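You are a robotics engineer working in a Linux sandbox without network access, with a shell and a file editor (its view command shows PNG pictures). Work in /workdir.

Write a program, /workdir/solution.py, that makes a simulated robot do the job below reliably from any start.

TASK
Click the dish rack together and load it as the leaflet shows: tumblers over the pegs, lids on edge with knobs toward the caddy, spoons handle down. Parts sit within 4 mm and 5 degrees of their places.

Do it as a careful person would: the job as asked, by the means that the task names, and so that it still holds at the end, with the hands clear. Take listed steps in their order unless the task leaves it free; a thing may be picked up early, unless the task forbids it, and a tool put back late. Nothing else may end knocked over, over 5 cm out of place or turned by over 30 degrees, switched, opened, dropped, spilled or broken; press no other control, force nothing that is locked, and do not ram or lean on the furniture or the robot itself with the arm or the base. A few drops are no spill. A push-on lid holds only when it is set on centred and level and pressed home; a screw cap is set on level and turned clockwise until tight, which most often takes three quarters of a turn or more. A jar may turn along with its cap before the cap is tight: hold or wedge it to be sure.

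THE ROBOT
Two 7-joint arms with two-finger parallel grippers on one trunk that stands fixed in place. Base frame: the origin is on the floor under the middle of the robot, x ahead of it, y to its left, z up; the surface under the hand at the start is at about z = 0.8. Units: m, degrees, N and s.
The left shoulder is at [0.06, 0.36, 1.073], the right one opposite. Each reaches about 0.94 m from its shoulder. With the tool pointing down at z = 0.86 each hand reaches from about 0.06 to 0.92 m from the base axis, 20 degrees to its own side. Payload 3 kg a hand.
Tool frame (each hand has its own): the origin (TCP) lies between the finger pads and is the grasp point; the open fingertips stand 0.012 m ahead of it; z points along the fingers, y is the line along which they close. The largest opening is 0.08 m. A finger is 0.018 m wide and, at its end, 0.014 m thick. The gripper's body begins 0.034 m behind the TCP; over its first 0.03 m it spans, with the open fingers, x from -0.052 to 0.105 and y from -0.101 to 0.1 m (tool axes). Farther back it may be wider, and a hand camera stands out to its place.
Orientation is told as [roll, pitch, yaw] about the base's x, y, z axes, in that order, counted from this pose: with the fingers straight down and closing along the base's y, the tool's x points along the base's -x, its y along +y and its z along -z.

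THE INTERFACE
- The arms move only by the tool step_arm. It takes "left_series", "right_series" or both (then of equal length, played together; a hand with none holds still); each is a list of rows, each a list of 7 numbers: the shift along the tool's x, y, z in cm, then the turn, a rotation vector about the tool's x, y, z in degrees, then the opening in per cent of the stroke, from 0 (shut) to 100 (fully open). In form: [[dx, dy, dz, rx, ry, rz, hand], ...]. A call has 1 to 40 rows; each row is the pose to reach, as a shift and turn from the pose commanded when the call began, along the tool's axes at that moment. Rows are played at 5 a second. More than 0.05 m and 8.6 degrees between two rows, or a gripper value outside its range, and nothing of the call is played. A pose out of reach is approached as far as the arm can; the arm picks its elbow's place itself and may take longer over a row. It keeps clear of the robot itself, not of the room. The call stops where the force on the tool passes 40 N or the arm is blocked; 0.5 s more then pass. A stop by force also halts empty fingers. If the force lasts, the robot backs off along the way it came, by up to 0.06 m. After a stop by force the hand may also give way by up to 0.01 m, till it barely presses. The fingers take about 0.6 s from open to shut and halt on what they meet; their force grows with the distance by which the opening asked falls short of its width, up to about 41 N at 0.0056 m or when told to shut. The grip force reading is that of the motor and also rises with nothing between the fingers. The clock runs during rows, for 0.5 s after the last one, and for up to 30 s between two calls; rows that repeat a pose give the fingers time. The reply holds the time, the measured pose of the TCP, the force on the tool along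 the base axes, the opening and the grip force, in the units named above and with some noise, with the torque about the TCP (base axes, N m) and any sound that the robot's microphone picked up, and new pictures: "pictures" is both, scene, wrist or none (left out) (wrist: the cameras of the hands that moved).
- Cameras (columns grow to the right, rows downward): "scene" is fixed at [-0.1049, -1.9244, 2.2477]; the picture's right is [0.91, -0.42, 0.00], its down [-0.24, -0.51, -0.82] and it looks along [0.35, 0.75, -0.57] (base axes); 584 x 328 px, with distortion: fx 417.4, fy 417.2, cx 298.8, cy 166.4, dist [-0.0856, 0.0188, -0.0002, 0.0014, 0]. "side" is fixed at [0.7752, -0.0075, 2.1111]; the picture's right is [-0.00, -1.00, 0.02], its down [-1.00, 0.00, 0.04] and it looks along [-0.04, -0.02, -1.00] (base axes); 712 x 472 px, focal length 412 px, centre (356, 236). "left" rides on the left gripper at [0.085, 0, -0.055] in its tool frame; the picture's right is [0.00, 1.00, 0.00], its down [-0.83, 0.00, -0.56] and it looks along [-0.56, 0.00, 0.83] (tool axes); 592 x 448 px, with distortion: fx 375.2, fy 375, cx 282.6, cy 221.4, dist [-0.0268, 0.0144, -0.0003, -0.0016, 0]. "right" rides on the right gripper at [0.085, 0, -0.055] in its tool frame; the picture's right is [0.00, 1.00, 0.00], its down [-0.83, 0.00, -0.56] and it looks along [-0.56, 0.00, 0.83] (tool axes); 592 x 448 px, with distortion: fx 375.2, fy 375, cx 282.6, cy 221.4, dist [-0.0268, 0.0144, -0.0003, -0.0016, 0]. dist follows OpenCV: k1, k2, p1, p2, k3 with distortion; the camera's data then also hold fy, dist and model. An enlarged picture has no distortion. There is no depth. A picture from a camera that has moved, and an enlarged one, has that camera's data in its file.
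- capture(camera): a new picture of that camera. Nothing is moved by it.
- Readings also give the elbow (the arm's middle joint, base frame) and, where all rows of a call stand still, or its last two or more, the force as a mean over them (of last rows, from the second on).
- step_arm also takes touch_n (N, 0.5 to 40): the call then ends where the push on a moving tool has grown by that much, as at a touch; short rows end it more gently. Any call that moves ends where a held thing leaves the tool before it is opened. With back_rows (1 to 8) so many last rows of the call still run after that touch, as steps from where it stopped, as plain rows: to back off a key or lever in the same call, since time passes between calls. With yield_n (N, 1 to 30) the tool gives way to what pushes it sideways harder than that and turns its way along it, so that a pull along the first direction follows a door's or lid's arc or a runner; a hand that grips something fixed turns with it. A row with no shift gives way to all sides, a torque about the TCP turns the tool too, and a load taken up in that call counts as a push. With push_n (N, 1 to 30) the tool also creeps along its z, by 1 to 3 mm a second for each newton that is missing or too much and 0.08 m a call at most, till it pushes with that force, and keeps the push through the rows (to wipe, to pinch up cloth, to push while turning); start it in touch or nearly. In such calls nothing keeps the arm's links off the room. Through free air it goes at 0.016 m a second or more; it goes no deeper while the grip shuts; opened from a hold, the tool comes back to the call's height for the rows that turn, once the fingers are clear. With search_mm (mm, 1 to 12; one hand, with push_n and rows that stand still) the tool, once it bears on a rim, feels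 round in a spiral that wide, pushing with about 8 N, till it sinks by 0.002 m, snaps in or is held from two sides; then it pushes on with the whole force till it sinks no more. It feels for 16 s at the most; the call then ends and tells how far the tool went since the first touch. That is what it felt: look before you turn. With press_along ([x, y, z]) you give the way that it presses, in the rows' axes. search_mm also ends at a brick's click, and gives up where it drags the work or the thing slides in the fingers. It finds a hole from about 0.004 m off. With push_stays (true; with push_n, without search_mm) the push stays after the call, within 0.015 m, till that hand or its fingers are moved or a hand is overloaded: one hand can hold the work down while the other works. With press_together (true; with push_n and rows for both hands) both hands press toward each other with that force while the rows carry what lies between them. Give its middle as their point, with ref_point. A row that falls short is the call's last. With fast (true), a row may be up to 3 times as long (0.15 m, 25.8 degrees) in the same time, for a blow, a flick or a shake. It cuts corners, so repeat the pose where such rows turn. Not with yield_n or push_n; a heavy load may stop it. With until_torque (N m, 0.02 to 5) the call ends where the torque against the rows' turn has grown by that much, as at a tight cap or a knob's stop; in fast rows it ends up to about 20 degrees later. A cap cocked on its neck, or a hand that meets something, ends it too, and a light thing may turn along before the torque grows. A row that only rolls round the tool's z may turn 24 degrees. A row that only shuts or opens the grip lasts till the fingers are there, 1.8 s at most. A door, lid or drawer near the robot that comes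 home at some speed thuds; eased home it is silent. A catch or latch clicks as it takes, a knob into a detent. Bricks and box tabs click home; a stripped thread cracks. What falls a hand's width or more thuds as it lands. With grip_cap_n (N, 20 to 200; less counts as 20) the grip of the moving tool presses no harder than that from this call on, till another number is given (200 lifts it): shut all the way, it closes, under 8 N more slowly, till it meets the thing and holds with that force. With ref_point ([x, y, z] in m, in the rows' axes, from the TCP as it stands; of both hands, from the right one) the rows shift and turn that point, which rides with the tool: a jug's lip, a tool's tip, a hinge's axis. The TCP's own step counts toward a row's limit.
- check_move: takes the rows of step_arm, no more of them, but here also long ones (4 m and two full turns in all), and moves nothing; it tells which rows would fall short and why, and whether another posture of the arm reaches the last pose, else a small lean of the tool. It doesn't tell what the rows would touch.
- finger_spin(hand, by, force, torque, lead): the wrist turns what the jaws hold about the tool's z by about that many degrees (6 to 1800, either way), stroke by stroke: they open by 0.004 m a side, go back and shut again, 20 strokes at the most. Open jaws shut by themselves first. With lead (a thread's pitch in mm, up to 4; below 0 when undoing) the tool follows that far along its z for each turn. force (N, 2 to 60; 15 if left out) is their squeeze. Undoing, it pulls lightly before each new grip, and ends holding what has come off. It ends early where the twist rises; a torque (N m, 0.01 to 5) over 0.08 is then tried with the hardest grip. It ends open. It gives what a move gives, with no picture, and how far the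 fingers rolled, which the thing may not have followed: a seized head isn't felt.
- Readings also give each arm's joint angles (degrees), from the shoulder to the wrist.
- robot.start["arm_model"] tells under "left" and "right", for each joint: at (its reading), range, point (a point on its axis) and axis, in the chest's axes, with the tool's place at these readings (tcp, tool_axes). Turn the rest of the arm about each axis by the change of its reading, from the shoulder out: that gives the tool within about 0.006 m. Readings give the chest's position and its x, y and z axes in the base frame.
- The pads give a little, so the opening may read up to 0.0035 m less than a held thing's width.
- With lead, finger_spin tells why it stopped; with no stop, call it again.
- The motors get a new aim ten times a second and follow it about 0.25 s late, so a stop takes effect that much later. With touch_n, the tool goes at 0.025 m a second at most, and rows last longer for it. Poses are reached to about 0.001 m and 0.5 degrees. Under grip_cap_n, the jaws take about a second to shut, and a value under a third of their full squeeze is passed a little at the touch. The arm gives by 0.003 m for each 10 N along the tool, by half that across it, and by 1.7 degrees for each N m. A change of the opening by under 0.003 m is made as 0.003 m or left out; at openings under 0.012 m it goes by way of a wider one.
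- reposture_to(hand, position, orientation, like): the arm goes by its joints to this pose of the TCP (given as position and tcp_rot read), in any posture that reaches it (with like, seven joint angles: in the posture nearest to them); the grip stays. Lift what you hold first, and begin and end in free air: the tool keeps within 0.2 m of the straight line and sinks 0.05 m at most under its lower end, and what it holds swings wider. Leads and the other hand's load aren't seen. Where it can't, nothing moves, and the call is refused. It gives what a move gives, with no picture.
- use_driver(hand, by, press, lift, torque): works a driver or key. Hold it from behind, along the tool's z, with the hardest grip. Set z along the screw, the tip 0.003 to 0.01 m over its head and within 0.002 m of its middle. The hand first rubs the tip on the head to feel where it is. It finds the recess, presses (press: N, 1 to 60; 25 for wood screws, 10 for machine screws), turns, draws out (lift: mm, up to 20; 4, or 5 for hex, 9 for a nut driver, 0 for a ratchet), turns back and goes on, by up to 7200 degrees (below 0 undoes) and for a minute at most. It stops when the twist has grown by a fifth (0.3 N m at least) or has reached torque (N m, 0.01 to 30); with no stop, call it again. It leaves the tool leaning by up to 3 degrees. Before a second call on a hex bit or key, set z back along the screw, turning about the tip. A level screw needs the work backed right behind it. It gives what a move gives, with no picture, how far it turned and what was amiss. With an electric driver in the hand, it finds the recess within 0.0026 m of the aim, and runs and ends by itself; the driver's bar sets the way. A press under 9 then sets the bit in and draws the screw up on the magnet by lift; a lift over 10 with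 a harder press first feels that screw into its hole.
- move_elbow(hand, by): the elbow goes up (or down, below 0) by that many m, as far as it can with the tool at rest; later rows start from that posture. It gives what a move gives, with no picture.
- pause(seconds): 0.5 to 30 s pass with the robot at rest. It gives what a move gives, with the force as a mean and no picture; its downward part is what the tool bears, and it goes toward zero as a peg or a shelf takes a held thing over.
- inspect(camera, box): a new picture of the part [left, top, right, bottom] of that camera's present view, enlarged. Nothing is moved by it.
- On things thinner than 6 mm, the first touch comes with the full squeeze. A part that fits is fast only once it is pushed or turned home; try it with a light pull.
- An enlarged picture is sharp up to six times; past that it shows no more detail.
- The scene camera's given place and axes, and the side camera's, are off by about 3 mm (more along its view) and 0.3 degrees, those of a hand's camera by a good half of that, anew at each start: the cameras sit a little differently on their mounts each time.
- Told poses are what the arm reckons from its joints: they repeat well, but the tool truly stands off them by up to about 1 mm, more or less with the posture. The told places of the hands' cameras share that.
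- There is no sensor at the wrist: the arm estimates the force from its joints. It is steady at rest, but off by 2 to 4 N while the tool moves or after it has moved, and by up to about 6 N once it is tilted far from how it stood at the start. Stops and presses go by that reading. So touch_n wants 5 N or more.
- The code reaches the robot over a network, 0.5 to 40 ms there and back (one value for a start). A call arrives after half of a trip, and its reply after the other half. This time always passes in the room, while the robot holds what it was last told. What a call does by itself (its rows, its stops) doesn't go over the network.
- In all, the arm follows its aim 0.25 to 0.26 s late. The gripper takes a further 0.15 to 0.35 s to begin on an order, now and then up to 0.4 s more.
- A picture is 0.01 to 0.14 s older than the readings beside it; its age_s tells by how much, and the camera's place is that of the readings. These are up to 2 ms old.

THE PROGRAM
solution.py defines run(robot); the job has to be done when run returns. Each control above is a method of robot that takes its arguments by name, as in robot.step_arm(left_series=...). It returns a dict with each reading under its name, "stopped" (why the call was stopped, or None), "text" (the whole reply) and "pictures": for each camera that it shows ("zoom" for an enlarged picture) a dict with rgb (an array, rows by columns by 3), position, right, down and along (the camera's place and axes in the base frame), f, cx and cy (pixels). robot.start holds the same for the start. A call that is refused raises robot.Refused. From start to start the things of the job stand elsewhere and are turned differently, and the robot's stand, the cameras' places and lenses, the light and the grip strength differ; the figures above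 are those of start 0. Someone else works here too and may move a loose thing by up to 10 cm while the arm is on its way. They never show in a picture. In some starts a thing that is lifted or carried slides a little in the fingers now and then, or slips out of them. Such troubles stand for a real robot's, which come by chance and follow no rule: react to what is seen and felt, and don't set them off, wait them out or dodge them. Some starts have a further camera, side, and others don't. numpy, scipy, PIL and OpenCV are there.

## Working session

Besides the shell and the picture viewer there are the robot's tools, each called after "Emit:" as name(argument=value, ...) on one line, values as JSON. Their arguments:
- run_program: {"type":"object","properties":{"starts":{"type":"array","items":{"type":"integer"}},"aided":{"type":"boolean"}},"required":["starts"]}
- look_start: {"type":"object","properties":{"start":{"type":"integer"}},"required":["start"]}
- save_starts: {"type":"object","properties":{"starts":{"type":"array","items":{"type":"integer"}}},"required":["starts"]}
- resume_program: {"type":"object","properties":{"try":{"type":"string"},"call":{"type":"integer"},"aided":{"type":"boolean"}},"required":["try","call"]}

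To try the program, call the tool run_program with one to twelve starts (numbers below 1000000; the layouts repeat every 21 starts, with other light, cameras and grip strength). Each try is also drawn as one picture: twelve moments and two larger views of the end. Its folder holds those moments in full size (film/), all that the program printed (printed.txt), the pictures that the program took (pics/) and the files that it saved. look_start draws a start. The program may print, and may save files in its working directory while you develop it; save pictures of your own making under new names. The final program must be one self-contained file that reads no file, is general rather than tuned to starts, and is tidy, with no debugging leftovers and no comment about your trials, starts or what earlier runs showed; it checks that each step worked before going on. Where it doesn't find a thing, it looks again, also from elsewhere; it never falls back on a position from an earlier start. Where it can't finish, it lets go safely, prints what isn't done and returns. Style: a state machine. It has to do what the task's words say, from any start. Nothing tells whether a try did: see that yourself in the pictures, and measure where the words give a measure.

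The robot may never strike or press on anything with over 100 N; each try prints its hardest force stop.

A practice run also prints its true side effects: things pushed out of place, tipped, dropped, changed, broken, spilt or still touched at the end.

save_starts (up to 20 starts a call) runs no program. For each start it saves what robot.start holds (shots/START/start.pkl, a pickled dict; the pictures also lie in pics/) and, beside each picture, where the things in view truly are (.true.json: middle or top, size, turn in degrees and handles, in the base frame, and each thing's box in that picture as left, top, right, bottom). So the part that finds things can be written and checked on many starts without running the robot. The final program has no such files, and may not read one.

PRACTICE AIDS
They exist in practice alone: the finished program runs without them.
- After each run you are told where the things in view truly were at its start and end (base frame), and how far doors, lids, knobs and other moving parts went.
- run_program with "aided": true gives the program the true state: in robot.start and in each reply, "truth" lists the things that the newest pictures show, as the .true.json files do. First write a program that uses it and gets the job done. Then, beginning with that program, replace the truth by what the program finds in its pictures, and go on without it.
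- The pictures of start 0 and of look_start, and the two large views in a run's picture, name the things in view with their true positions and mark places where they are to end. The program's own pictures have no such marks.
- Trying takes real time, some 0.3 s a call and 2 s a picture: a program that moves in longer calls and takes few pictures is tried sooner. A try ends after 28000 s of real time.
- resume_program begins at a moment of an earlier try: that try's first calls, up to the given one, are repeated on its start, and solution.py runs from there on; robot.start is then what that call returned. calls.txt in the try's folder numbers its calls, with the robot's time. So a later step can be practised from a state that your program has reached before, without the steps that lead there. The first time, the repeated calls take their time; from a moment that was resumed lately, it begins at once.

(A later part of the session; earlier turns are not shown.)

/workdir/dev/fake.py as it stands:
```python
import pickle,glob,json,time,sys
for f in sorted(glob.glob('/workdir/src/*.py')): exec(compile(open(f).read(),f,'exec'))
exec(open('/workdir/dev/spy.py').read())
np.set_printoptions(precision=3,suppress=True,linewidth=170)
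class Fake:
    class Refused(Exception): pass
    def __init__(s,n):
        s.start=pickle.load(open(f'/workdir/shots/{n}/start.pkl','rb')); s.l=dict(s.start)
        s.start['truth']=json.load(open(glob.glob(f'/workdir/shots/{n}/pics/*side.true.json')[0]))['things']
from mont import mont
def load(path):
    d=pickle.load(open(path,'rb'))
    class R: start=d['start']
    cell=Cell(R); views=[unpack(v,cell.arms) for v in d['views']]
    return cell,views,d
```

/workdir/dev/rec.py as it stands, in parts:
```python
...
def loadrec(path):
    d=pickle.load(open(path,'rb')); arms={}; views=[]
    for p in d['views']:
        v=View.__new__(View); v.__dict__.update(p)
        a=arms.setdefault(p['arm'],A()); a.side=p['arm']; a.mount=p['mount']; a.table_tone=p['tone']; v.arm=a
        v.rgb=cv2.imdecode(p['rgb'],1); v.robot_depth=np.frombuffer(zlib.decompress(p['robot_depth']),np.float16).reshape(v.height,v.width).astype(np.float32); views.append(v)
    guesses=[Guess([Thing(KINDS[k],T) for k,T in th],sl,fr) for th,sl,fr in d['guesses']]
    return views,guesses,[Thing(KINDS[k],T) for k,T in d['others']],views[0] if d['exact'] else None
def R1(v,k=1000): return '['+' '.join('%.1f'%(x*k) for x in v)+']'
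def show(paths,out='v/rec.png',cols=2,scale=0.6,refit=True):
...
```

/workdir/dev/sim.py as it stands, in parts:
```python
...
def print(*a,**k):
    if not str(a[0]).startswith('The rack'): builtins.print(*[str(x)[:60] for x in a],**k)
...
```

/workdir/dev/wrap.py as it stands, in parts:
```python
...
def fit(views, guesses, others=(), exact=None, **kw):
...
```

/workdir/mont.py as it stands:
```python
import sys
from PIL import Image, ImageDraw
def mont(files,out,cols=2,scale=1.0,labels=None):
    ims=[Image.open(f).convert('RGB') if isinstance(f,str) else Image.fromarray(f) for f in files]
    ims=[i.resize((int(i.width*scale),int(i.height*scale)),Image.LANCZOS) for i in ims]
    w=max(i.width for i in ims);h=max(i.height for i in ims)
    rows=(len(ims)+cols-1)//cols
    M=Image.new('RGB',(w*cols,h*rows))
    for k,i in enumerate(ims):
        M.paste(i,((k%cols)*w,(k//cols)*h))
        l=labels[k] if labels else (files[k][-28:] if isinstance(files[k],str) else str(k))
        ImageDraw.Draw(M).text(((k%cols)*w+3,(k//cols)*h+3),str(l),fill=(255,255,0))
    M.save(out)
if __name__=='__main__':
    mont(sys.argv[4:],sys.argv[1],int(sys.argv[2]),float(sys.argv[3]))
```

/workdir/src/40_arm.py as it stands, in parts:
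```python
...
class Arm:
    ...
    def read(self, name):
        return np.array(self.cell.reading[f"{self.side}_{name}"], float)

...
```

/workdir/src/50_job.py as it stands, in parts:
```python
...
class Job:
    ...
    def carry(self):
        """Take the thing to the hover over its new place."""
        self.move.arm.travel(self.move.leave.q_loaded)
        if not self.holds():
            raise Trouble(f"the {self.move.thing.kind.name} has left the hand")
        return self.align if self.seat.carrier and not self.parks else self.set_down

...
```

```bash
cd /workdir && cat src/50_job.py
```

```text
# ---------------------------------------------------------------- choosing moves

DETOUR_COST = 1.5


@dataclass
class Move:
    """Which arm takes a thing with which grip, and where it leaves it."""
    cost: float
    arm: Arm
    thing: Thing
    grip: Grip
    start: np.ndarray
    take: Visit
    end: np.ndarray
    leave: Visit


def moves(arm, thing, grips, starts, ends):
    """The cheapest move of one arm to each end that it can reach."""
    found = []
    take_cost, takes = arm.visits(thing, grips, starts)
    usable = np.flatnonzero(np.isfinite(take_cost).any(1))
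    if not len(usable):
        return found
    leave_cost, leaves = arm.visits(thing, [grips[g] for g in usable], ends)
    for e in np.flatnonzero(np.isfinite(leave_cost).any(0)):
        found.append(min((Move(take_cost[g, s] + leave_cost[k, e] + grips[g].cost
                               + np.abs(takes[g, s].q_loaded - leaves[k, e].q_loaded).max() / 200,
                               arm, thing, grips[g], starts[s], takes[g, s], ends[e], leaves[k, e])
                          for k, g in enumerate(usable) if np.isfinite(leave_cost[k, e])
                          for s in np.flatnonzero(np.isfinite(take_cost[g]))), key=lambda move: move.cost))
    return found


def cheapest(cell, thing, start, goals, handicap=lambda T: 0.0):
    """The best move of either arm from a pose to one of the goals, or None."""
    kind = thing.kind
    found = [move for arm in cell.arms for move in moves(arm, thing, kind.grips, kind.alike([start]), kind.alike(goals))]
    for move in found:
        move.cost += handicap(move.end)
    return min(found, key=lambda move: move.cost, default=None)


def parking(cell, thing):
    """Free places on the table, the roomiest and nearest to both arms first."""
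    places = np.array([pose(x, y, TABLE, rz=yaw) @ rest.T for x in np.arange(0.46, 1.0, 0.025)
                       for y in np.arange(-0.28, 0.45, 0.025) for rest in thing.kind.rests
                       for yaw in range(0, rest.yaws[-1] + 1, 30)])
    room = np.concatenate([cell.room(thing, some) for some in np.array_split(places, 60)])
    order = np.argsort(norm(places[:, :2, 3] - (0.62, 0.1), axis=1) - 10 * room)
    return places[order[room[order] > 0.012]]


def by_way_of_table(cell, thing, goals):
    """The first of two moves that bring a thing to a goal by setting it down in between, with the cost of both."""
    kind = thing.kind

    def costs(far_ends, places):
        """What the cheapest move costs between the far ends and each place."""
        least = np.full(len(places), np.inf)
        for arm in cell.arms:
            far = arm.visits(thing, kind.grips, kind.alike(far_ends))[0].min(1) + [grip.cost for grip in kind.grips]
            usable = np.flatnonzero(np.isfinite(far))
            if len(usable) and len(places):
                near = arm.visits(thing, [kind.grips[g] for g in usable], kind.alike(places))[0] + far[usable, None]
                least = np.minimum(least, near.reshape(len(usable), len(places), -1).min((0, 2)))
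        return least

    places, best = parking(cell, thing), (np.inf, None)
    batch = 4000 // (len(kind.grips) * len(kind.twins))
    for k in range(0, len(places), batch):
        some = places[k:k + batch]
        total = costs(goals, some)
        total[np.isfinite(total)] += costs([thing.T], some[np.isfinite(total)])
        best = min(best, (total.min(), some[total.argmin()]), key=lambda pair: pair[0])
        if best[0] < 6 + k / batch:
            break
    move = None if best[1] is None else cheapest(cell, thing, thing.T, [best[1]])
    return move and replace(move, cost=best[0] + DETOUR_COST)


def rack_places(cell, base):
    """Where the base can stand so that the arms reach every seat, and a handicap for such a pose."""
    def handicap(T):
        return (((T[0, 3] - 0.76) / 0.02) ** 2 + ((T[1, 3] + 0.1) / 0.06) ** 2 + (wrap(heading(T), 180) / 8) ** 2
                + 4 * math.exp(-cell.room(base, T[None])[0] / 0.012))

    places = np.array([pose(x, y, TABLE, rz=yaw) for x in np.arange(0.73, 0.805, 0.01)
                       for y in np.arange(-0.22, 0.01, 0.01) for yaw in range(-12, 13, 4)])
    return sorted(places[cell.room(base, places) > 0.004], key=handicap)[:12], handicap


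# ---------------------------------------------------------------- the job

SURVEY = {
    "left": [((0.50, 0.38), 0.46, 0, 72, 0), ((0.86, 0.33), 0.50, 10, 60, 180), ((0.83, 0.08), 0.50, -25, 58, 0),
             ((0.52, 0.02), 0.44, -80, 68, 0), ((0.56, 0.20), 0.46, 0, 86, 0), ((0.68, 0.36), 0.44, 35, 66, 60)],
    "right": [((0.52, -0.62), 0.46, 0, 72, 0), ((0.80, -0.55), 0.48, -10, 60, 180), ((0.83, -0.18), 0.50, 25, 58, 0),
              ((0.52, -0.15), 0.44, 80, 68, 0), ((0.56, -0.40), 0.46, 0, 86, 0), ((0.62, -0.60), 0.44, -60, 66, 0)],
}
SEARCH_ORDER = (BASE, BASKET, SMALL_LID, LARGE_LID, SPOON, CADDY, PANEL, TUMBLER)
STANDING_SLACK = (0.004, 0.004, 0.0005, 0.3, 0.3, 3)
HELD_SLACK = (0.003, 0.0012, 0.003, 1, 5, 1)
RACK_SLACK = (0.003, 0.003, 0.0012, 0.2, 0.2, 0.8)
SEATED_SLACK = (0.002, 0.002, 0.001, 2, 2, 2)
MOST_ATTEMPTS, MOST_SURVEYS, MOST_TROUBLES = 7, 15, 25


class Job:
    """The state machine: each state is a method that returns the next one, or None at the end."""

    def __init__(self, robot):
        self.cell = Cell(robot)
        self.seats = leaflet()
        self.seat = self.move = self.entry = self.last_seen = None
        self.parks = False
        self.surveys = self.troubles = 0

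    def run(self):
        state = self.survey
        while state:
            try:
                state = state()
            except (Trouble, self.cell.robot.Refused) as trouble:
                print(f"{state.__name__}: {trouble}")
                self.troubles += 1
                state = None if state == self.finish else self.recover if self.troubles < MOST_TROUBLES else self.finish
        undone = [seat.name for seat in self.seats if not seat.thing]
        print("Not done: " + ", ".join(undone) if undone else "The rack is clicked together and loaded.")

    # -- states

    def survey(self):
        """Look over the table with both hands and find every part that isn't in its seat."""
        cell, before = self.cell, self.cell.things
        cell.things = [Thing(UNSEEN, pose(z=TABLE)), *self.rack]
        try:
            views = [view for arm in cell.arms for view in self.sweep(arm)]
        finally:
            cell.things = before
        if not self.surveys:
            balance(views, cell.arms)
            calibrate(views, cell.arms)
        self.surveys += 1
        scan = Scan(views, self.rack)
        scan.find_mat()
        wanted = [seat.kind for seat in self.seats if not seat.thing]
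        found = {kind: scan.find(kind, wanted.count(kind)) for kind in SEARCH_ORDER if kind in wanted}
        cell.things = scan.known + [thing for thing in before if thing.kind is HOLDER]
        panels = found.get(PANEL, [])
        if len(panels) == 2 and norm(panels[0].middle - panels[1].middle) < 0.08:
            holder = Thing(HOLDER, pose(*(panels[0].middle + panels[1].middle)[:2] / 2, TABLE, rz=heading(panels[0].T)))
            cell.things = scan.known + [holder]
        complete = sum(map(len, found.values())) == len(wanted) and any(thing.kind is MAT for thing in cell.things)
        return self.choose if complete or self.surveys % 3 == 0 else self.survey

    def choose(self):
        """Take the next empty seat and plan a move that brings a thing to it, or nearer to it."""
        cell = self.cell
        self.seat = seat = next((seat for seat in self.seats if not seat.thing), None)
        if seat is None:
            return self.finish
        seat.attempts += 1
        if seat.attempts > MOST_ATTEMPTS or self.surveys > MOST_SURVEYS:
            return self.finish
        loose = [thing for thing in cell.things if thing.kind is seat.kind and thing not in self.rack]
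        if not loose:
            return self.survey
        if seat.carrier:
            base = self.rack[0].T
            self.shift_rack(pose(*base[:2, 3], TABLE, rz=heading(base)) @ inv(base))
            goals = [seat.T @ entry for entry in seat.entries]
            handicap = lambda T: seat.kind is SPOON and apart(T, seat.T)[1] / 8
        else:
            goals, handicap = rack_places(cell, loose[0])
            if not goals:
                raise Trouble("there is no room for the rack")
        loose.sort(key=lambda thing: norm(thing.middle - goals[0][:3, 3]))
        direct = (cheapest(cell, thing, thing.T, goals, handicap) for thing in loose)
        direct = next((move for move in direct if move), None)
        detour = by_way_of_table(cell, loose[0], goals) if not direct or seat.carrier and direct.cost > 6.5 else None
        move = min(filter(None, (direct, detour)), key=lambda move: move.cost, default=None)
        if move is None:
            raise Trouble(f"no arm can bring a {seat.kind.name} to its seat")
        self.parks = move is detour
        self.move, self.entry = move, seat.carrier and inv(seat.T) @ move.end
        return self.approach

    def approach(self):
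        """Close in on the thing, checking on the way that it is still there."""
        move, arm, thing = self.move, self.move.arm, self.move.thing
        thing.T = move.start
        arm.other.travel(arm.other.home)
        if arm.opening < 0.08:
            arm.set_jaws(0.08)
        arm.travel(move.take.q_empty)
        for share in (0.35, 0.0):
            self.locate(STANDING_SLACK)
            arm.opening = move.grip.opening
            target = shifted(thing.T @ move.grip.T, share * move.take.way)
            if arm.line(target, **({"pace": 0.03} if share else {"touch_n": 10}))["stopped"]:
                if apart(arm.T, target)[0] > 0.004:
                    raise Trouble(f"the hand met something on its way to the {thing.kind.name}")
        return self.grasp

    def grasp(self):
        """Shut the jaws and lift the thing."""
        move, arm, thing = self.move, self.move.arm, self.move.thing
        arm.set_jaws(0.0)
        if not self.holds():
            raise Trouble(f"the jaws missed the {thing.kind.name}")
        arm.load, arm.held = thing, inv(arm.T) @ thing.T
        for height, pace in ((0.01, 0.01), (thing.kind.lift - 0.01, 0.03)):
            if arm.nudge((0, 0, height), pace=pace)["stopped"]:
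                raise Trouble(f"the {thing.kind.name} didn't come up")
        return self.carry

    def carry(self):
        """Take the thing to the hover over its new place."""
        self.move.arm.travel(self.move.leave.q_loaded)
        if not self.holds():
            raise Trouble(f"the {self.move.thing.kind.name} has left the hand")
        return self.align if self.seat.carrier and not self.parks else self.set_down

    def set_down(self):
        """Stand the thing on the table."""
        move, arm = self.move, self.move.arm
        self.measure([arm.look()])
        arm.line(raised(move.end, 0.012) @ inv(arm.held), pace=0.02)
        arm.line(raised(move.end, -0.004) @ inv(arm.held), touch_n=7)
        arm.load, move.thing.T = None, move.end
        return self.release

    def align(self):
        """Bring the thing just over its seat, measuring both with the cameras of the two hands."""
        arm, seat = self.move.arm, self.seat
        self.post_watcher()
        for _ in range(2):
            self.measure([arm.look(), arm.other.look()])
            if not arm.fits(self.goal @ inv(arm.held)):
                raise Trouble(f"the {seat.kind.name} has slid too far in the fingers")
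            arm.line(raised(self.goal, seat.kind.depth + 0.011) @ inv(arm.held), pace=0.02)
        return self.insert

    def insert(self):
        """Lower the thing into its seat; a panel is pressed till it clicks."""
        arm, seat = self.move.arm, self.seat
        reply = arm.line(self.goal @ inv(arm.held), touch_n=8)
        short = arm.load.T[2, 3] - self.goal[2, 3]
        if not self.holds():
            raise Trouble(f"the {seat.kind.name} has left the hand")
        if short > 0.01:
            seat.attempts += 1
            if seat.attempts > MOST_ATTEMPTS:
                raise Trouble(f"the {seat.kind.name} doesn't go into its seat")
            arm.nudge((0, 0, seat.kind.lift - short), pace=0.02)
            return self.align
        if seat.kind is PANEL:
            for _ in range(16):
                if "snap" in reply["text"]:
                    break
                reply = arm.nudge((0, 0, -0.002), hold=1)
            arm.nudge((0, 0, 0.0003 * max(arm.read("force")[2], 0)))
        arm.load, self.move.thing.T = None, seat.T
        return self.release

    def release(self):
        """Let go and draw the hand back."""
        move, arm = self.move, self.move.arm
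        arm.set_jaws(move.grip.opening)
        arm.nudge(move.leave.way, pace=0.025)
        arm.set_jaws(0.08)
        return self.check

    def check(self):
        """See where the thing has come to rest, and count the seat as filled if it is there."""
        move, seat, thing = self.move, self.seat, self.move.thing
        if self.parks or not seat.carrier:
            self.locate(LYING_SLACK)
            if not self.parks:
                seat.thing = thing
                if thing.T[0, 0] < 0:
                    thing.T = thing.T @ pose(rz=180)
            return self.choose
        self.match([move.arm.look(), move.arm.other.look()], [seat.T @ lean for lean in seat.leans], SEATED_SLACK,
                   pose(*thing.foot))
        if seat.takes(thing):
            seat.thing = thing
        return self.choose

    def recover(self):
        """Back the hand out of what went wrong; what it still holds is stood on the table."""
        if self.move:
            arm = self.move.arm
            self.last_seen = self.move.thing.middle[:2]
            if arm.load and self.holds():
                arm.back_out(arm.load.kind.lift)
                return self.put_aside
            arm.load = None
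            arm.set_jaws(max(self.move.grip.opening, arm.opening))
            arm.back_out(0.1)
            arm.travel(arm.home)
            self.move = None
        return self.survey

    def put_aside(self):
        """Plan to stand what the hand holds on a free part of the table."""
        move, arm, kind = self.move, self.move.arm, self.move.thing.kind
        arm.other.travel(arm.other.home)
        grip, places = Grip(inv(arm.held), move.grip.width, move.grip.opening), parking(self.cell, move.thing)
        for k in range(0, len(places), 24):
            some = kind.alike(places[k:k + 24])
            costs, visits = arm.visits(move.thing, [grip], some)
            if np.isfinite(costs).any():
                move.end, move.leave, self.parks = some[costs.argmin()], visits[0, costs.argmin()], True
                return self.carry
        raise Trouble(f"there is no place to stand the {kind.name}")

    def finish(self):
        """Lower what is still held till it rests, let go, and take both hands away."""
        for arm in sorted(self.cell.arms, key=lambda arm: arm.T[2, 3]):
            if arm.load:
                for _ in range(4):
                    if arm.nudge((0, 0, -0.15), touch_n=7)["stopped"]:
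                        break
                arm.load = None
                arm.set_jaws(self.move.grip.opening)
                arm.back_out(0.1)
            arm.travel(arm.home)

    # -- helpers of the states

    @property
    def rack(self):
        return [seat.thing for seat in self.seats if seat.thing]

    @property
    def goal(self):
        return self.seat.T @ self.entry

    def shift_rack(self, move):
        for thing in self.rack:
            thing.T = move @ thing.T

    def holds(self):
        return abs(self.move.arm.width - self.move.grip.width) < 0.0035

    def sweep(self, arm):
        """One hand's pictures of its half of the table and of where a thing was lost, from new sides each time."""
        arm.other.travel(arm.other.home)
        arm.set_jaws(0.08)
        swing = (0, 25, -25)[self.surveys % 3]
        closer = [] if self.last_seen is None else [(self.last_seen, 0.4, azimuth, 68, 0) for azimuth in (-50, 50)]
        for spot, distance, azimuth, elevation, roll in SURVEY[arm.side] + closer:
            q = arm.viewpoint((*spot, TABLE), [(distance + more, azimuth + swing, elevation, roll + turn,
                                                abs(turn) / 30 + 10 * more)
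                                               for turn in (0, -30, 30, -60, 60) for more in (0, 0.06, 0.12)])
            if q is not None:
                arm.travel(q)
                yield arm.look()

    def locate(self, slack):
        """Find the thing of the present move anew in a picture of the hand that is over it."""
        thing = self.move.thing
        match, = fit([self.move.arm.look()], [Guess([thing], slack)], self.cell.things)
        if match.support < 0.7 * thing.kind.proof:
            raise Trouble(f"the {thing.kind.name} is no longer where it was")
        thing.T = match.move @ thing.T

    def landmarks(self):
        """The things by which the seat is told."""
        further = {BASKET: PANEL, SPOON: BASKET}.get(self.seat.kind)
        return [self.seat.carrier.thing] + [thing for thing in self.rack if thing.kind is further]

    def post_watcher(self):
        """Send the free hand to where it sees the load and its seat from another side than the carrying hand."""
        arm, load = self.move.arm, self.move.thing
        target = (load.middle + carry(self.move.end, load.kind.solid.middle)) / 2
        near = np.vstack([carry(thing.T, thing.kind.solid.skin) for thing in self.landmarks()])
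        near = near[np.argsort(cdist(near, carry(load.T, load.kind.solid.skin)).min(1))[:40]]
        skin = carry(load.T, load.kind.solid.skin)
        points = np.vstack([near, skin[::max(len(skin) // 40, 1)]]) + (0, 0, 0.003)
        reach = 0.3 + norm(load.kind.solid.high - load.kind.solid.low) / 4
        stances = np.array([(reach + more, azimuth, elevation, 0, 6 * more) for more in (0, 0.1)
                            for azimuth in range(-120, 121, 20) for elevation in (20, 35, 50)], float)
        rays = np.array([pose(ry=90 + elevation, rz=azimuth)[:3, 2] for _, azimuth, elevation, _, _ in stances])
        own = unit(target - (arm.T @ CAMERA)[:3, 3])
        stances[:, 4] += 2 * (rays @ own) ** 2 - 10 * arm.sight(target - stances[:, :1] * rays, points)
        q = arm.other.viewpoint(target, stances)
        if q is not None:
            arm.other.travel(q)

    def match(self, views, poses, slack, frame=None):
        """Fit the thing of the present move, trying these poses in turn, and with it the rack if it is bound there."""
        thing, tries = self.move.thing, []
        others = [other for other in self.cell.things if other is not thing]
        rack = [Guess(self.landmarks(), RACK_SLACK)] if self.seat.carrier and not self.parks else []
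        for n, T in enumerate(poses):
            found, *marks = fit(views, [Guess([Thing(thing.kind, T)], slack, frame), *rack], others, views[0])
            tries.append((found.support - n / 200, found.move @ T, marks))
            if found.support > 0.8:
                break
        support, T, marks = max(tries, key=lambda entry: entry[0])
        if support < 0.3:
            raise Trouble(f"the {thing.kind.name} isn't seen where it should be")
        thing.T = T
        for mark in marks:
            self.shift_rack(mark.move)

    def measure(self, views):
        """Find how the load sits in the hand, however it has slid."""
        arm = self.move.arm
        self.match(views, [arm.T @ pose(ry=slide) @ arm.held for slide in (0, -5, 5, -10, 10)], HELD_SLACK, arm.T)
        arm.held = inv(arm.T) @ arm.load.T


def run(robot):
    Job(robot).run()
```

```bash
cd /workdir && cat dev/wrap.py dev/rec.py dev/lids.py; cat mk.sh; ls dev runs
```

```text
# ================= development wrapper (not part of the final program)
import os as _os, pickle as _pickle, time as _time, zlib as _zlib, traceback as _tb
RESUME = None
_os.makedirs('rec', exist_ok=True)
_log = open('log.txt', 'w')
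def LOG(*a): _log.write(' '.join(str(x) for x in a) + '\n'); _log.flush()
def R1(v, k=1000): return '[' + ' '.join('%.1f' % (x * k) for x in v) + ']'
KINDS = {k.name: k for k in list(globals().values()) if isinstance(k, Kind)}
class Spy:
    def __init__(s, robot): s._r = robot; s.start = robot.start; s.Refused = robot.Refused; s.n = 0; s.truth = []; s.t = 0
    def __getattr__(s, name):
        def f(**kw):
            try: l = getattr(s._r, name)(**kw)
            except s.Refused as e:
                LOG('  REFUSED', name, str(e)[:300]); raise
            s.n += 1; s.t = l.get('time_s', s.t)
            if 'truth' in l and l.get('pictures'): s.truth = l['truth']
            h = kw.get('hand') or ('left' if 'left_series' in kw else 'right' if 'right_series' in kw else None)
            if h:
                extra = [x[:200] for x in l['text'].split('\n') if not x.startswith(('left_', 'right_', 'chest', 'time_s', 'pictures', 'left joints', 'right joints', 'stops so far', 'truth'))]
                LOG(f"  #{s.n} t={l['time_s']} {h[0]} {name[:4]} p={l[h+'_position']} r={l[h+'_tcp_rot']} F={l[h+'_force']} w={l[h+'_grip_width']}", *extra)
                if any('heard' in x and 'snap' not in x for x in extra): print(f'  #{s.n}', *[x[:40] for x in extra])
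            return l
        return f
_look = Arm.look
def look(self):
    v = _look(self); v.n = self.cell.robot.n; v.truth = self.cell.robot.truth; v.tool = self.T; return v
Arm.look = look
def pack(v):
    d = dict(v.__dict__); d['arm'] = v.arm.side; d['tone'] = v.arm.table_tone; d['mount'] = v.arm.mount
    d['robot_depth'] = _zlib.compress(v.robot_depth.astype(np.float16).tobytes()); d['rgb'] = cv2.imencode('.png', v.rgb)[1]; return d
_fit, _seen, TAG = fit, set(), ['']
def fit(views, guesses, others=(), exact=None, **kw):
    out = _fit(views, guesses, others, exact, **kw)
    if TAG[0] != 'survey':
        if views[0].n not in _seen:
            _seen.add(views[0].n)
            _pickle.dump(dict(views=[pack(v) for v in views], guesses=[([(t.kind.name, t.T) for t in g.things], g.slack, g.frame) for g in guesses],
                              others=[(t.kind.name, t.T) for t in others if all(t not in g.things for g in guesses)], exact=exact is not None),
                         open(f'rec/{views[0].n:04d}_{TAG[0]}_{guesses[0].things[0].kind.name.split()[-1]}.pkl', 'wb'))
        txt = []
        for g, m in zip(guesses, out):
            d = untwist(inv(g.frame) @ m.move @ g.frame); txt.append(f'{g.things[0].kind.name} {R1(d[:3])} {R1(d[3:], 57.3)} s={m.support:.2f} n={m.points}')
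        LOG(f'    fit@{views[0].n}', TAG[0], ' | '.join(txt))
    return out
_Scan = Scan
class Scan(_Scan):
    def __init__(s, views, *a, **k):
        _pickle.dump(dict(views=[pack(v) for v in views], guesses=[], others=[(t.kind.name, t.T) for t in a[0]], exact=False), open(f'rec/{views[0].n:04d}_survey.pkl', 'wb'))
        _Scan.__init__(s, views, *a, **k)
class DevJob(Job):
    def note(s, *a): print(*a); LOG(*a)
    def save(s):
        c = s.cell
        _pickle.dump(dict(things=[(t.kind.name, t.T) for t in c.things], seats=[c.things.index(x.thing) if x.thing else None for x in s.seats],
                          arms=[(a.mount, a.table_tone, a.opening) for a in c.arms], start={k: v for k, v in s.start0.items() if k != 'pictures'}),
                     open(f'rec/state{c.robot.n:04d}.pkl', 'wb'))
for _name in [n for n, f in vars(Job).items() if callable(f) and n in 'survey choose approach grasp carry set_down align insert release check recover put_aside inspect finish'.split()]:
    def _wrap(name):
        def state(s):
            TAG[0] = name; LOG('STATE', name, s.seat.name if s.seat else '')
            if name == 'choose': s.save()
            t = _time.time()
            try: nxt = getattr(Job, name)(s)
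            except Trouble as e: LOG('TROUBLE', e); print(f'#{s.cell.robot.n}', s.seat.name if s.seat else '', end=' '); raise
            if name == 'survey': s.note('survey', s.surveys, 'missing', [k.name for k in SEARCH_ORDER if sum(t.kind is k for t in s.cell.things) < sum(x.kind is k for x in s.seats)]); LOG(*[f'{t.kind.name}{R1(t.middle)}{heading(t.T):.0f}' for t in s.cell.things])
            if name == 'choose' and s.move and nxt == s.approach:
                m = s.move; s.head = f"#{s.cell.robot.n} {s.seat.name}{' PARK' if s.parks else ''} {m.arm.side[0]}{[g is m.grip for g in m.thing.kind.grips].index(True)}/{m.cost:.0f}"; LOG(s.head, R1(m.thing.middle), R1(m.end[:3, 3]))
            if name == 'check':
                th = s.move.thing
                if s.seat.carrier and not s.parks:
                    d = carry(inv(s.seat.carrier.thing.T), th.middle) - carry(s.seat.offset, th.kind.solid.middle)
                    (LOG if s.seat.thing else s.note)(s.head, R1(d), '%.1f' % s.seat.miss(th)[1], '' if s.seat.thing else 'REJECTED')
                else: LOG(s.head, R1(th.middle[:2]), '%.0f' % heading(th.T))
            return nxt
        state.__name__ = name
        return state
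    setattr(DevJob, _name, _wrap(_name))
def run(robot):
    spy = Spy(robot); t0 = _time.time()
    if RESUME:
        d = _pickle.load(open(RESUME, 'rb')); spy.start = d['start']; spy.n = int(RESUME[-8:-4])
    job = DevJob(spy); job.start0 = spy.start
    if RESUME:
        c = job.cell; c.reading = robot.start; c.things = [Thing(KINDS[k], T) for k, T in d['things']]
        for x, k in zip(job.seats, d['seats']): x.thing = None if k is None else c.things[k]
        for a, v in zip(c.arms, d['arms']): a.mount, a.table_tone, a.opening = v
        job.surveys = 1; first = job.survey
        def once(): del job.survey; return job.choose
        job.survey = once
    job.run()
    print('calls', spy.n, 'sim', spy.t, 'real %.0f' % (_time.time() - t0))
exec(open('/workdir/dev/fake.py').read())
import zlib,os
KINDS={k.name:k for k in list(globals().values()) if isinstance(k,Kind)}
class A: pass
def loadrec(path):
    d=pickle.load(open(path,'rb')); arms={}; views=[]
    for p in d['views']:
        v=View.__new__(View); v.__dict__.update(p)
        a=arms.setdefault(p['arm'],A()); a.side=p['arm']; a.mount=p['mount']; a.table_tone=p['tone']; v.arm=a
        v.rgb=cv2.imdecode(p['rgb'],1); v.robot_depth=np.frombuffer(zlib.decompress(p['robot_depth']),np.float16).reshape(v.height,v.width).astype(np.float32); views.append(v)
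    guesses=[Guess([Thing(KINDS[k],T) for k,T in th],sl,fr) for th,sl,fr in d['guesses']]
    return views,guesses,[Thing(KINDS[k],T) for k,T in d['others']],views[0] if d['exact'] else None
def R1(v,k=1000): return '['+' '.join('%.1f'%(x*k) for x in v)+']'
def show(paths,out='v/rec.png',cols=2,scale=0.6,refit=True):
    ims=[]
    for path in paths:
        views,gs,others,exact=loadrec(path); ms=fit(views,gs,others,exact)
        ths=[Thing(t.kind,(m.move if refit else np.eye(4))@t.T) for g,m in zip(gs,ms) for t in g.things]
        for v in views:
            im=overlay(v,[(t.kind,t.T,others+[o for o in ths if o is not t]) for t in ths])[...,::-1].copy()
            cv2.putText(im,os.path.basename(path)[:-4]+' '+v.arm.side+' '+' '.join('%.2f'%m.support for m in ms),(8,30),0,1,(0,255,255),2); ims.append(cv2.resize(im,None,fx=scale,fy=scale,interpolation=cv2.INTER_AREA))
    while len(ims)%cols: ims.append(ims[0]*0)
    cv2.imwrite(out,np.vstack([np.hstack(ims[i:i+cols]) for i in range(0,len(ims),cols)]))
if __name__=='__main__' and sys.argv[0].endswith('rec.py'):
    run_,cols,scale,*ns=sys.argv[1:]
    show([glob.glob(f'/workdir/runs/{run_}_*/rec/{int(n):04d}_*')[0] for n in ns],cols=int(cols),scale=float(scale))
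import pickle,glob,sys,numpy as np
for run in sys.argv[1:]:
  last=None
  for f in sorted(glob.glob(f'/workdir/runs/{run}_*/rec/0*.pkl')):
    d=pickle.load(open(f,'rb'))
    for v in d['views']:
        t=v['truth']; b=[x for x in t if 'basket' in x['name'] and x['centre'][2]>0.95]
        if not b: continue
        b=b[0]; a=np.radians(b['yaw']-180); R=np.array([[np.cos(a),np.sin(a)],[-np.sin(a),np.cos(a)]])
        ls=sorted([(-(R@(np.array(x['centre'][:2])-b['centre'][:2]))[1]*1000,(R@(np.array(x['centre'][:2])-b['centre'][:2]))[0]*1000,x['centre'][2],x['tilt']) for x in t if 'lid' in x['name'] and 1.0<x['centre'][2]<1.05])
        s=' '.join(f'[x{x:.0f} y{-y:.0f} z{z} t{tl}]' for y,x,z,tl in ls)
        key=[tl for *_,tl in ls]
        if key!=last and ls and 'check' in f: print(f.split('/')[-1],s); last=key
#!/bin/bash
cat src/*.py "$@" > solution.py
dev:
all9.sh
base_lib.py
e1.py
e10.py
e11.py
e12.py
e13.py
e2.py
e3.py
e4.py
e5.py
e6.py
e7.py
e8.py
e9.py
exp.py
fake.py
lids.py
rec.py
shape.py
sim.py
spy.py
t1.py
t10.py
t11.py
t12.py
t13.py
t14.py
t15.py
t16.py
t17.py
t18.py
t19.py
t2.py
t3.py
t4.py
t5.py
t6.py
t7.py
t8.py
t9.py
top.py
why.py
wrap.py
xlib.py

runs:
003_start0
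004_start3
005_start3
006_start3
007_start3
008_start3
009_start3
010_start3
010_start6
011_start3
012_start3
013_start3
014_start3
015_start3
016_start3
017_start3
018_start3
019_start3
020_start3
021_start3
022_start0
022_start1
022_start10
022_start2
022_start4
022_start5
022_start7
022_start8
023_start114
023_start116
023_start117
023_start118
023_start119
023_start120
023_start121
023_start122
023_start123
023_start124
023_start125
024_start3
025_start0
026_start1
026_start10
026_start14
026_start2
026_start4
026_start6
```

```bash
cd /workdir && for s in 1 2 4 6 10 14; do echo "=== $s"; cat runs/026_start$s/printed.txt | cut -c1-170 | head -40; done; ls runs/026_start1
```

```text
=== 1
survey 1 missing []
#153 tumbler 2 grasp: the tumbler didn't come up
survey 2 missing []
#196 tumbler 2 approach: the tumbler is no longer where it was
survey 3 missing []
#446 lid 3 approach: the small lid is no longer where it was
survey 4 missing []
#485 lid 3 approach: the small lid is no longer where it was
survey 5 missing []
#524 lid 3 approach: the small lid is no longer where it was
survey 6 missing []
#566 lid 3 approach: the small lid is no longer where it was
survey 7 missing []
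#605 lid 3 approach: the small lid is no longer where it was
survey 8 missing []
#644 lid 3 approach: the small lid is no longer where it was
survey 9 missing []
#686 lid 3 approach: the small lid is no longer where it was
survey 10 missing []
Not done: lid 3, lid 4, caddy, spoon 1, spoon 2, spoon 3, spoon 4, spoon 5
calls 722 sim 1025.8 real 1055
=== 2
survey 1 missing []
#338 lid 3 r1/4 [-0.2 -4.6 -1.2] 5.5 REJECTED
#367 lid 3 approach: the small lid is no longer where it was
survey 2 missing ['small lid']
survey 3 missing ['small lid']
#469 lid 3 insert: the small lid has left the hand
survey 4 missing ['small lid']
survey 5 missing ['small lid']
survey 6 missing ['small lid']
survey 7 missing ['small lid']
survey 8 missing ['small lid']
survey 9 missing ['small lid']
survey 10 missing ['small lid']
survey 11 missing ['small lid']
survey 12 missing ['small lid']
survey 13 missing ['small lid']
survey 14 missing ['small lid']
survey 15 missing ['small lid']
survey 16 missing ['small lid']
survey 17 missing ['small lid']
survey 18 missing ['small lid']
Not done: lid 3, lid 4, caddy, spoon 1, spoon 2, spoon 3, spoon 4, spoon 5
calls 1055 sim 1552.2 real 1473
=== 4
survey 1 missing []
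#489 caddy insert: the caddy doesn't go into its seat
Not done: caddy, spoon 1, spoon 2, spoon 3, spoon 4, spoon 5
calls 504 sim 659.8 real 786
=== 6
survey 1 missing []
#51 end panel 1 approach: the panel is no longer where it was
survey 2 missing []
#397 lid 3 r1/4 [0.0 -4.5 -2.3] 6.4 REJECTED
#427 lid 3 approach: the small lid is no longer where it was
survey 3 missing ['small lid']
  #481 heard: thud stopped (right hand): the held thing lef
#481 lid 3 carry: the right arm was stopped: stopped (right hand): the held thing left the tool; the commanded pose is now the measured one
survey 4 missing ['small lid']
survey 5 missing ['small lid']
survey 6 missing ['small lid']
#627 lid 3 insert: the small lid doesn't go into its seat
#628 lid 3 put_aside: there is no place to stand the small lid
#629 lid 3 put_aside: there is no place to stand the small lid
#630 lid 3 put_aside: there is no place to stand the small lid
#631 lid 3 put_aside: there is no place to stand the small lid
#632 lid 3 put_aside: there is no place to stand the small lid
#633 lid 3 put_aside: there is no place to stand the small lid
#634 lid 3 put_aside: there is no place to stand the small lid
#635 lid 3 put_aside: there is no place to stand the small lid
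#636 lid 3 put_aside: there is no place to stand the small lid
#637 lid 3 put_aside: there is no place to stand the small lid
#638 lid 3 put_aside: there is no place to stand the small lid
#639 lid 3 put_aside: there is no place to stand the small lid
#640 lid 3 put_aside: there is no place to stand the small lid
#641 lid 3 put_aside: there is no place to stand the small lid
#642 lid 3 put_aside: there is no place to stand the small lid
#643 lid 3 put_aside: there is no place to stand the small lid
#644 lid 3 put_aside: there is no place to stand the small lid
#645 lid 3 put_aside: there is no place to stand the small lid
#646 lid 3 put_aside: there is no place to stand the small lid
#647 lid 3 put_aside: there is no place to stand the small lid
#648 lid 3 put_aside: there is no place to stand the small lid
Not done: lid 3, lid 4, caddy, spoon 1, spoon 2, spoon 3, spoon 4, spoon 5
calls 653 sim 922.7 real 1085
=== 10
survey 1 missing []
#354 lid 3 r1/4 [0.1 -4.3 -1.6] 6.6 REJECTED
#383 lid 3 approach: the small lid is no longer where it was
survey 2 missing ['small lid']
survey 3 missing ['small lid']
#492 lid 3 insert: the small lid has left the hand
survey 4 missing ['small lid']
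survey 5 missing ['small lid']
survey 6 missing ['small lid']
survey 7 missing ['small lid']
survey 8 missing ['small lid']
survey 9 missing ['small lid']
survey 10 missing ['small lid']
survey 11 missing ['small lid']
survey 12 missing ['small lid']
survey 13 missing ['small lid']
survey 14 missing ['small lid']
survey 15 missing ['small lid']
Not done: lid 3, lid 4, caddy, spoon 1, spoon 2, spoon 3, spoon 4, spoon 5
calls 962 sim 1412.9 real 1394
=== 14
survey 1 missing []
#374 lid 4 approach: the small lid is no longer where it was
survey 2 missing ['small lid']
survey 3 missing ['small lid']
survey 4 missing ['small lid']
survey 5 missing ['small lid']
survey 6 missing []
#541 lid 4 approach: the small lid is no longer where it was
survey 7 missing ['small lid']
survey 8 missing ['small lid']
survey 9 missing ['small lid']
survey 10 missing []
#676 lid 4 approach: the small lid is no longer where it was
survey 11 missing ['small lid']
survey 12 missing []
#747 lid 4 approach: the small lid is no longer where it was
survey 13 missing ['small lid']
survey 14 missing ['small lid']
survey 15 missing ['small lid']
survey 16 missing ['small lid']
survey 17 missing ['small lid']
survey 18 missing []
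Not done: lid 4, caddy, spoon 1, spoon 2, spoon 3, spoon 4, spoon 5
calls 943 sim 1301.6 real 1275
calls.txt
film
film.png
log.txt
pics
printed.txt
rec
solution.py
```

View /workdir/start0/pics/000_side.png

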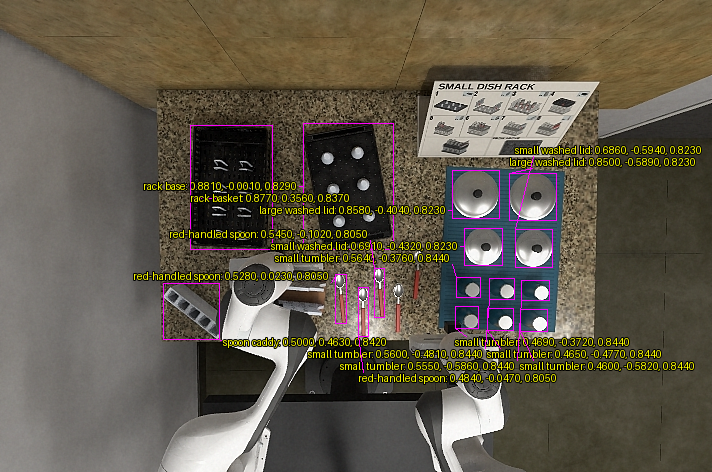

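```bash
cd /workdir && grep -n "fit@44[0-9]\|fit@48[0-9]\|fit@52[0-9]" runs/026_start1/log.txt; ls runs/026_start1/rec | sed -n 1,200p | grep -i "044\|048\|052"; grep -n "fit@37[0-9]\|fit@54[0-9]" runs/026_start14/log.txt; cat dev/fake.py
```

```text
588:    fit@444 approach small lid [-0.2 -0.4 0.5] [-0.2 0.0 -0.2] s=0.66 n=239
590:    fit@446 approach small lid [-0.0 3.8 0.4] [-0.3 0.1 -0.2] s=0.28 n=426
621:    fit@483 approach small lid [-0.1 -1.0 0.4] [-0.2 0.0 0.1] s=0.65 n=240
623:    fit@485 approach small lid [-0.1 4.1 0.3] [-0.2 0.1 -0.4] s=0.29 n=426
654:    fit@522 approach small lid [-0.0 -2.0 0.4] [-0.2 0.0 -0.3] s=0.61 n=238
656:    fit@524 approach small lid [0.4 5.5 0.3] [-0.2 0.1 -0.4] s=0.29 n=443
0444_approach_lid.pkl
0446_approach_lid.pkl
0483_approach_lid.pkl
0485_approach_lid.pkl
0522_approach_lid.pkl
0524_approach_lid.pkl
state0440.pkl
state0480.pkl
537:    fit@372 approach small lid [-1.1 1.8 -0.1] [0.2 -0.3 0.2] s=0.46 n=238
539:    fit@374 approach small lid [-0.1 -0.2 0.5] [0.2 -0.1 -0.1] s=0.25 n=368
657:    fit@541 approach small lid [-0.3 -0.1 0.7] [0.3 -0.2 0.7] s=0.29 n=394
import pickle,glob,json,time,sys
for f in sorted(glob.glob('/workdir/src/*.py')): exec(compile(open(f).read(),f,'exec'))
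exec(open('/workdir/dev/spy.py').read())
np.set_printoptions(precision=3,suppress=True,linewidth=170)
class Fake:
    class Refused(Exception): pass
    def __init__(s,n):
        s.start=pickle.load(open(f'/workdir/shots/{n}/start.pkl','rb')); s.l=dict(s.start)
        s.start['truth']=json.load(open(glob.glob(f'/workdir/shots/{n}/pics/*side.true.json')[0]))['things']
from mont import mont
def load(path):
    d=pickle.load(open(path,'rb'))
    class R: start=d['start']
    cell=Cell(R); views=[unpack(v,cell.arms) for v in d['views']]
    return cell,views,d
```

```bash
cd /workdir && cat > /tmp/a.py <<'E'
exec(open('/workdir/dev/rec.py').read())
import glob
show(['runs/026_start1/rec/0444_approach_lid.pkl','runs/026_start1/rec/0446_approach_lid.pkl','runs/026_start14/rec/0372_approach_lid.pkl','runs/026_start14/rec/0374_approach_lid.pkl'],cols=2,scale=0.6)
for p in ['runs/026_start1/rec/0444_approach_lid.pkl','runs/026_start1/rec/0446_approach_lid.pkl','runs/026_start14/rec/0372_approach_lid.pkl','runs/026_start14/rec/0374_approach_lid.pkl']:
    views,gs,others,exact=loadrec(p)
    th=gs[0].things[0]; m=fit(views,gs,others)[0]
    print(R1(th.middle),R1(carry(m.move,th.middle)),[ (x['name'],x['centre'],x.get('tilt')) for x in views[0].truth if 'lid' in x['name']])
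E
python /tmp/a.py; cat dev/spy.py
```

```text
[693.0 -324.9 820.1] [692.7 -325.4 820.6] [('large washed lid', [0.77, 0.055, 1.04], 92), ('large washed lid', [0.765, -0.015, 1.039], 93), ('small washed lid', [0.692, -0.324, 0.822], 3), ('small washed lid', [0.687, -0.606, 0.823], 0)]
[692.7 -325.4 820.6] [692.7 -321.6 821.0] [('large washed lid', [0.77, 0.055, 1.04], 92), ('large washed lid', [0.765, -0.015, 1.039], 93), ('small washed lid', [0.692, -0.324, 0.822], 3), ('small washed lid', [0.687, -0.606, 0.823], 0)]
[695.2 -754.8 819.3] [694.1 -753.0 819.2] [('large washed lid', [0.768, 0.005, 1.039], 93), ('large washed lid', [0.769, -0.065, 1.039], 93), ('small washed lid', [0.77, -0.135, 1.02], 100), ('small washed lid', [0.693, -0.753, 0.823], 4)]
[694.1 -753.0 819.2] [693.9 -753.2 819.8] [('large washed lid', [0.768, 0.005, 1.039], 93), ('large washed lid', [0.769, -0.065, 1.039], 93), ('small washed lid', [0.77, -0.135, 1.02], 100), ('small washed lid', [0.693, -0.753, 0.823], 4)]


import time as _time, pickle as _pickle
class Spy:
    def __init__(s, robot, quiet=False):
        s._r = robot; s.start = robot.start; s.Refused = robot.Refused; s.n = 0; s.quiet = quiet; s.truth=[]
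    def __getattr__(s, name):
        def f(**kw):
            try: l = getattr(s._r, name)(**kw)
            except s.Refused as e:
                print('   REFUSED', name, str(e)[:300]); raise
            s.n += 1
            if 'truth' in l and l.get('pictures'): s.truth = l['truth']
            h = kw.get('hand') or ('left' if 'left_series' in kw else 'right' if 'right_series' in kw else None)
            if name == 'pause': h = getattr(s, 'h', 'right')
            if h and name != 'check_move':
                s.h = h
                extra = [x[:160] for x in l['text'].split('\n') if not x.startswith(('left_', 'right_', 'chest', 'time_s', 'pictures', 'left joints', 'right joints', 'stops so far', 'truth'))]
                if not s.quiet or extra:
                    print(f"#{s.n} t={l['time_s']} {h[0]} {name[:4]} p={l[h+'_position']} r={l[h+'_tcp_rot']} F={l[h+'_force']} w={l[h+'_grip_width']}" + (f" T={l[h+'_torque']}" if name == 'pause' else '') + (f" dq={np.abs(np.array(l[h+'_joint angles'])-kw['like']).max():.0f}" if 'like' in kw else ''), *extra)
            return l
        return f
def truth(cell, name, cam='side'):
    r = cell.robot.capture(camera=cam); out = [t for t in r.get('truth', []) if name in t['name']]
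    for t in out: print('   TRUTH', t['name'], t['centre'], t['yaw'], t['tilt'], t['foot_top_z'])
    return out
def from_truth(t):
    n, c, yaw = t['name'], t['centre'], t['yaw']
    if n == 'rack base': return Thing(BASE, pose(c[0], c[1], c[2]-0.029, rz=yaw))
    if n == 'rack basket': return Thing(BASKET, pose(c[0], c[1], c[2]-0.037, rz=yaw-180))
    if n == 'spoon caddy': return Thing(CADDY, pose(c[0], c[1], c[2]-0.042, rz=yaw))
    if 'tumbler' in n: return Thing(TUMBLER, pose(c[0], c[1], c[2]-0.040))
    if 'lid' in n: return Thing(LARGE_LID if 'large' in n else SMALL_LID, pose(c[0], c[1], c[2]-0.019))
    if 'spoon' in n: return Thing(SPOON, pose(c[0], c[1], c[2], rz=yaw) @ pose(rx=90) @ pose(z=-0.079))
def rpy6(T): return np.round(T[:3,3]*1000,1), np.round(Rotation.from_matrix(T[:3,:3]).as_euler('xyz',degrees=True),1)
def overlay(view, items, name=None, gain=0.7):
    im=(255*(view.rgb/255.)**gain).astype(np.uint8); im=cv2.resize(im,None,fx=2,fy=2,interpolation=cv2.INTER_CUBIC)
    for kind,T,others in items:
        for (pieces,paint),col in zip(kind.marks,[(0,255,0),(255,0,255),(255,255,0)]):
            P,n=outline(view,pieces,T,others)
            for u,v in view.project(carry(T,P))*2+0.5: cv2.circle(im,(int(round(u*4)),int(round(v*4))),3,col,-1,cv2.LINE_AA,2)
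    im=np.ascontiguousarray(im[::-1,::-1])
    if name: cv2.imwrite(name,im[...,::-1],[cv2.IMWRITE_JPEG_QUALITY,88])
    return im
def pack(v):
    d=dict(v.__dict__); d['arm']=v.arm.side; d['tone']=v.arm.table_tone; d['mount']=v.arm.mount; d['robot_depth']=v.robot_depth.astype(np.float16); return d
def unpack(d,arms):
    v=View.__new__(View); v.__dict__.update(d); v.arm=[a for a in arms if a.side==d['arm']][0]; v.robot_depth=v.robot_depth.astype(np.float32); return v
SURVEY = {
    "left": [((0.50, 0.38), 0.46, 0, 72, 0), ((0.86, 0.33), 0.50, 10, 60, 180), ((0.83, 0.08), 0.50, -25, 58, 0),
             ((0.52, 0.02), 0.44, -80, 68, 0), ((0.56, 0.2), 0.46, 0, 86, 0), ((0.68, 0.36), 0.44, 35, 66, 60)],
    "right": [((0.52, -0.62), 0.46, 0, 72, 0), ((0.80, -0.55), 0.48, -10, 60, 180), ((0.83, -0.18), 0.50, 25, 58, 0),
              ((0.52, -0.15), 0.44, 80, 68, 0), ((0.56, -0.4), 0.46, 0, 86, 0), ((0.62, -0.6), 0.44, -60, 66, 0)],
}
FOG = Kind("unseen things", Solid([block((380, 1200), (-900, 640), (0, 160)), block((950, 1200), (-900, -150), (0, 320))], 0.3), [], [])
def survey(cell):
    keep=cell.things; cell.things=[Thing(FOG,pose(z=TABLE))]; views=[]
    for arm in cell.arms:
        arm.other.travel(arm.other.home)
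        for xy,d,az,el,roll in SURVEY[arm.side]:
            q=arm.viewpoint((*xy,TABLE),[(d,az,el,roll+r,abs(r)/30) for r in (0,-30,30,-60,60)])
            if q is None: print('no viewpoint',xy); continue
            arm.travel(q); views.append(arm.look())
    cell.things=keep
    return views
```

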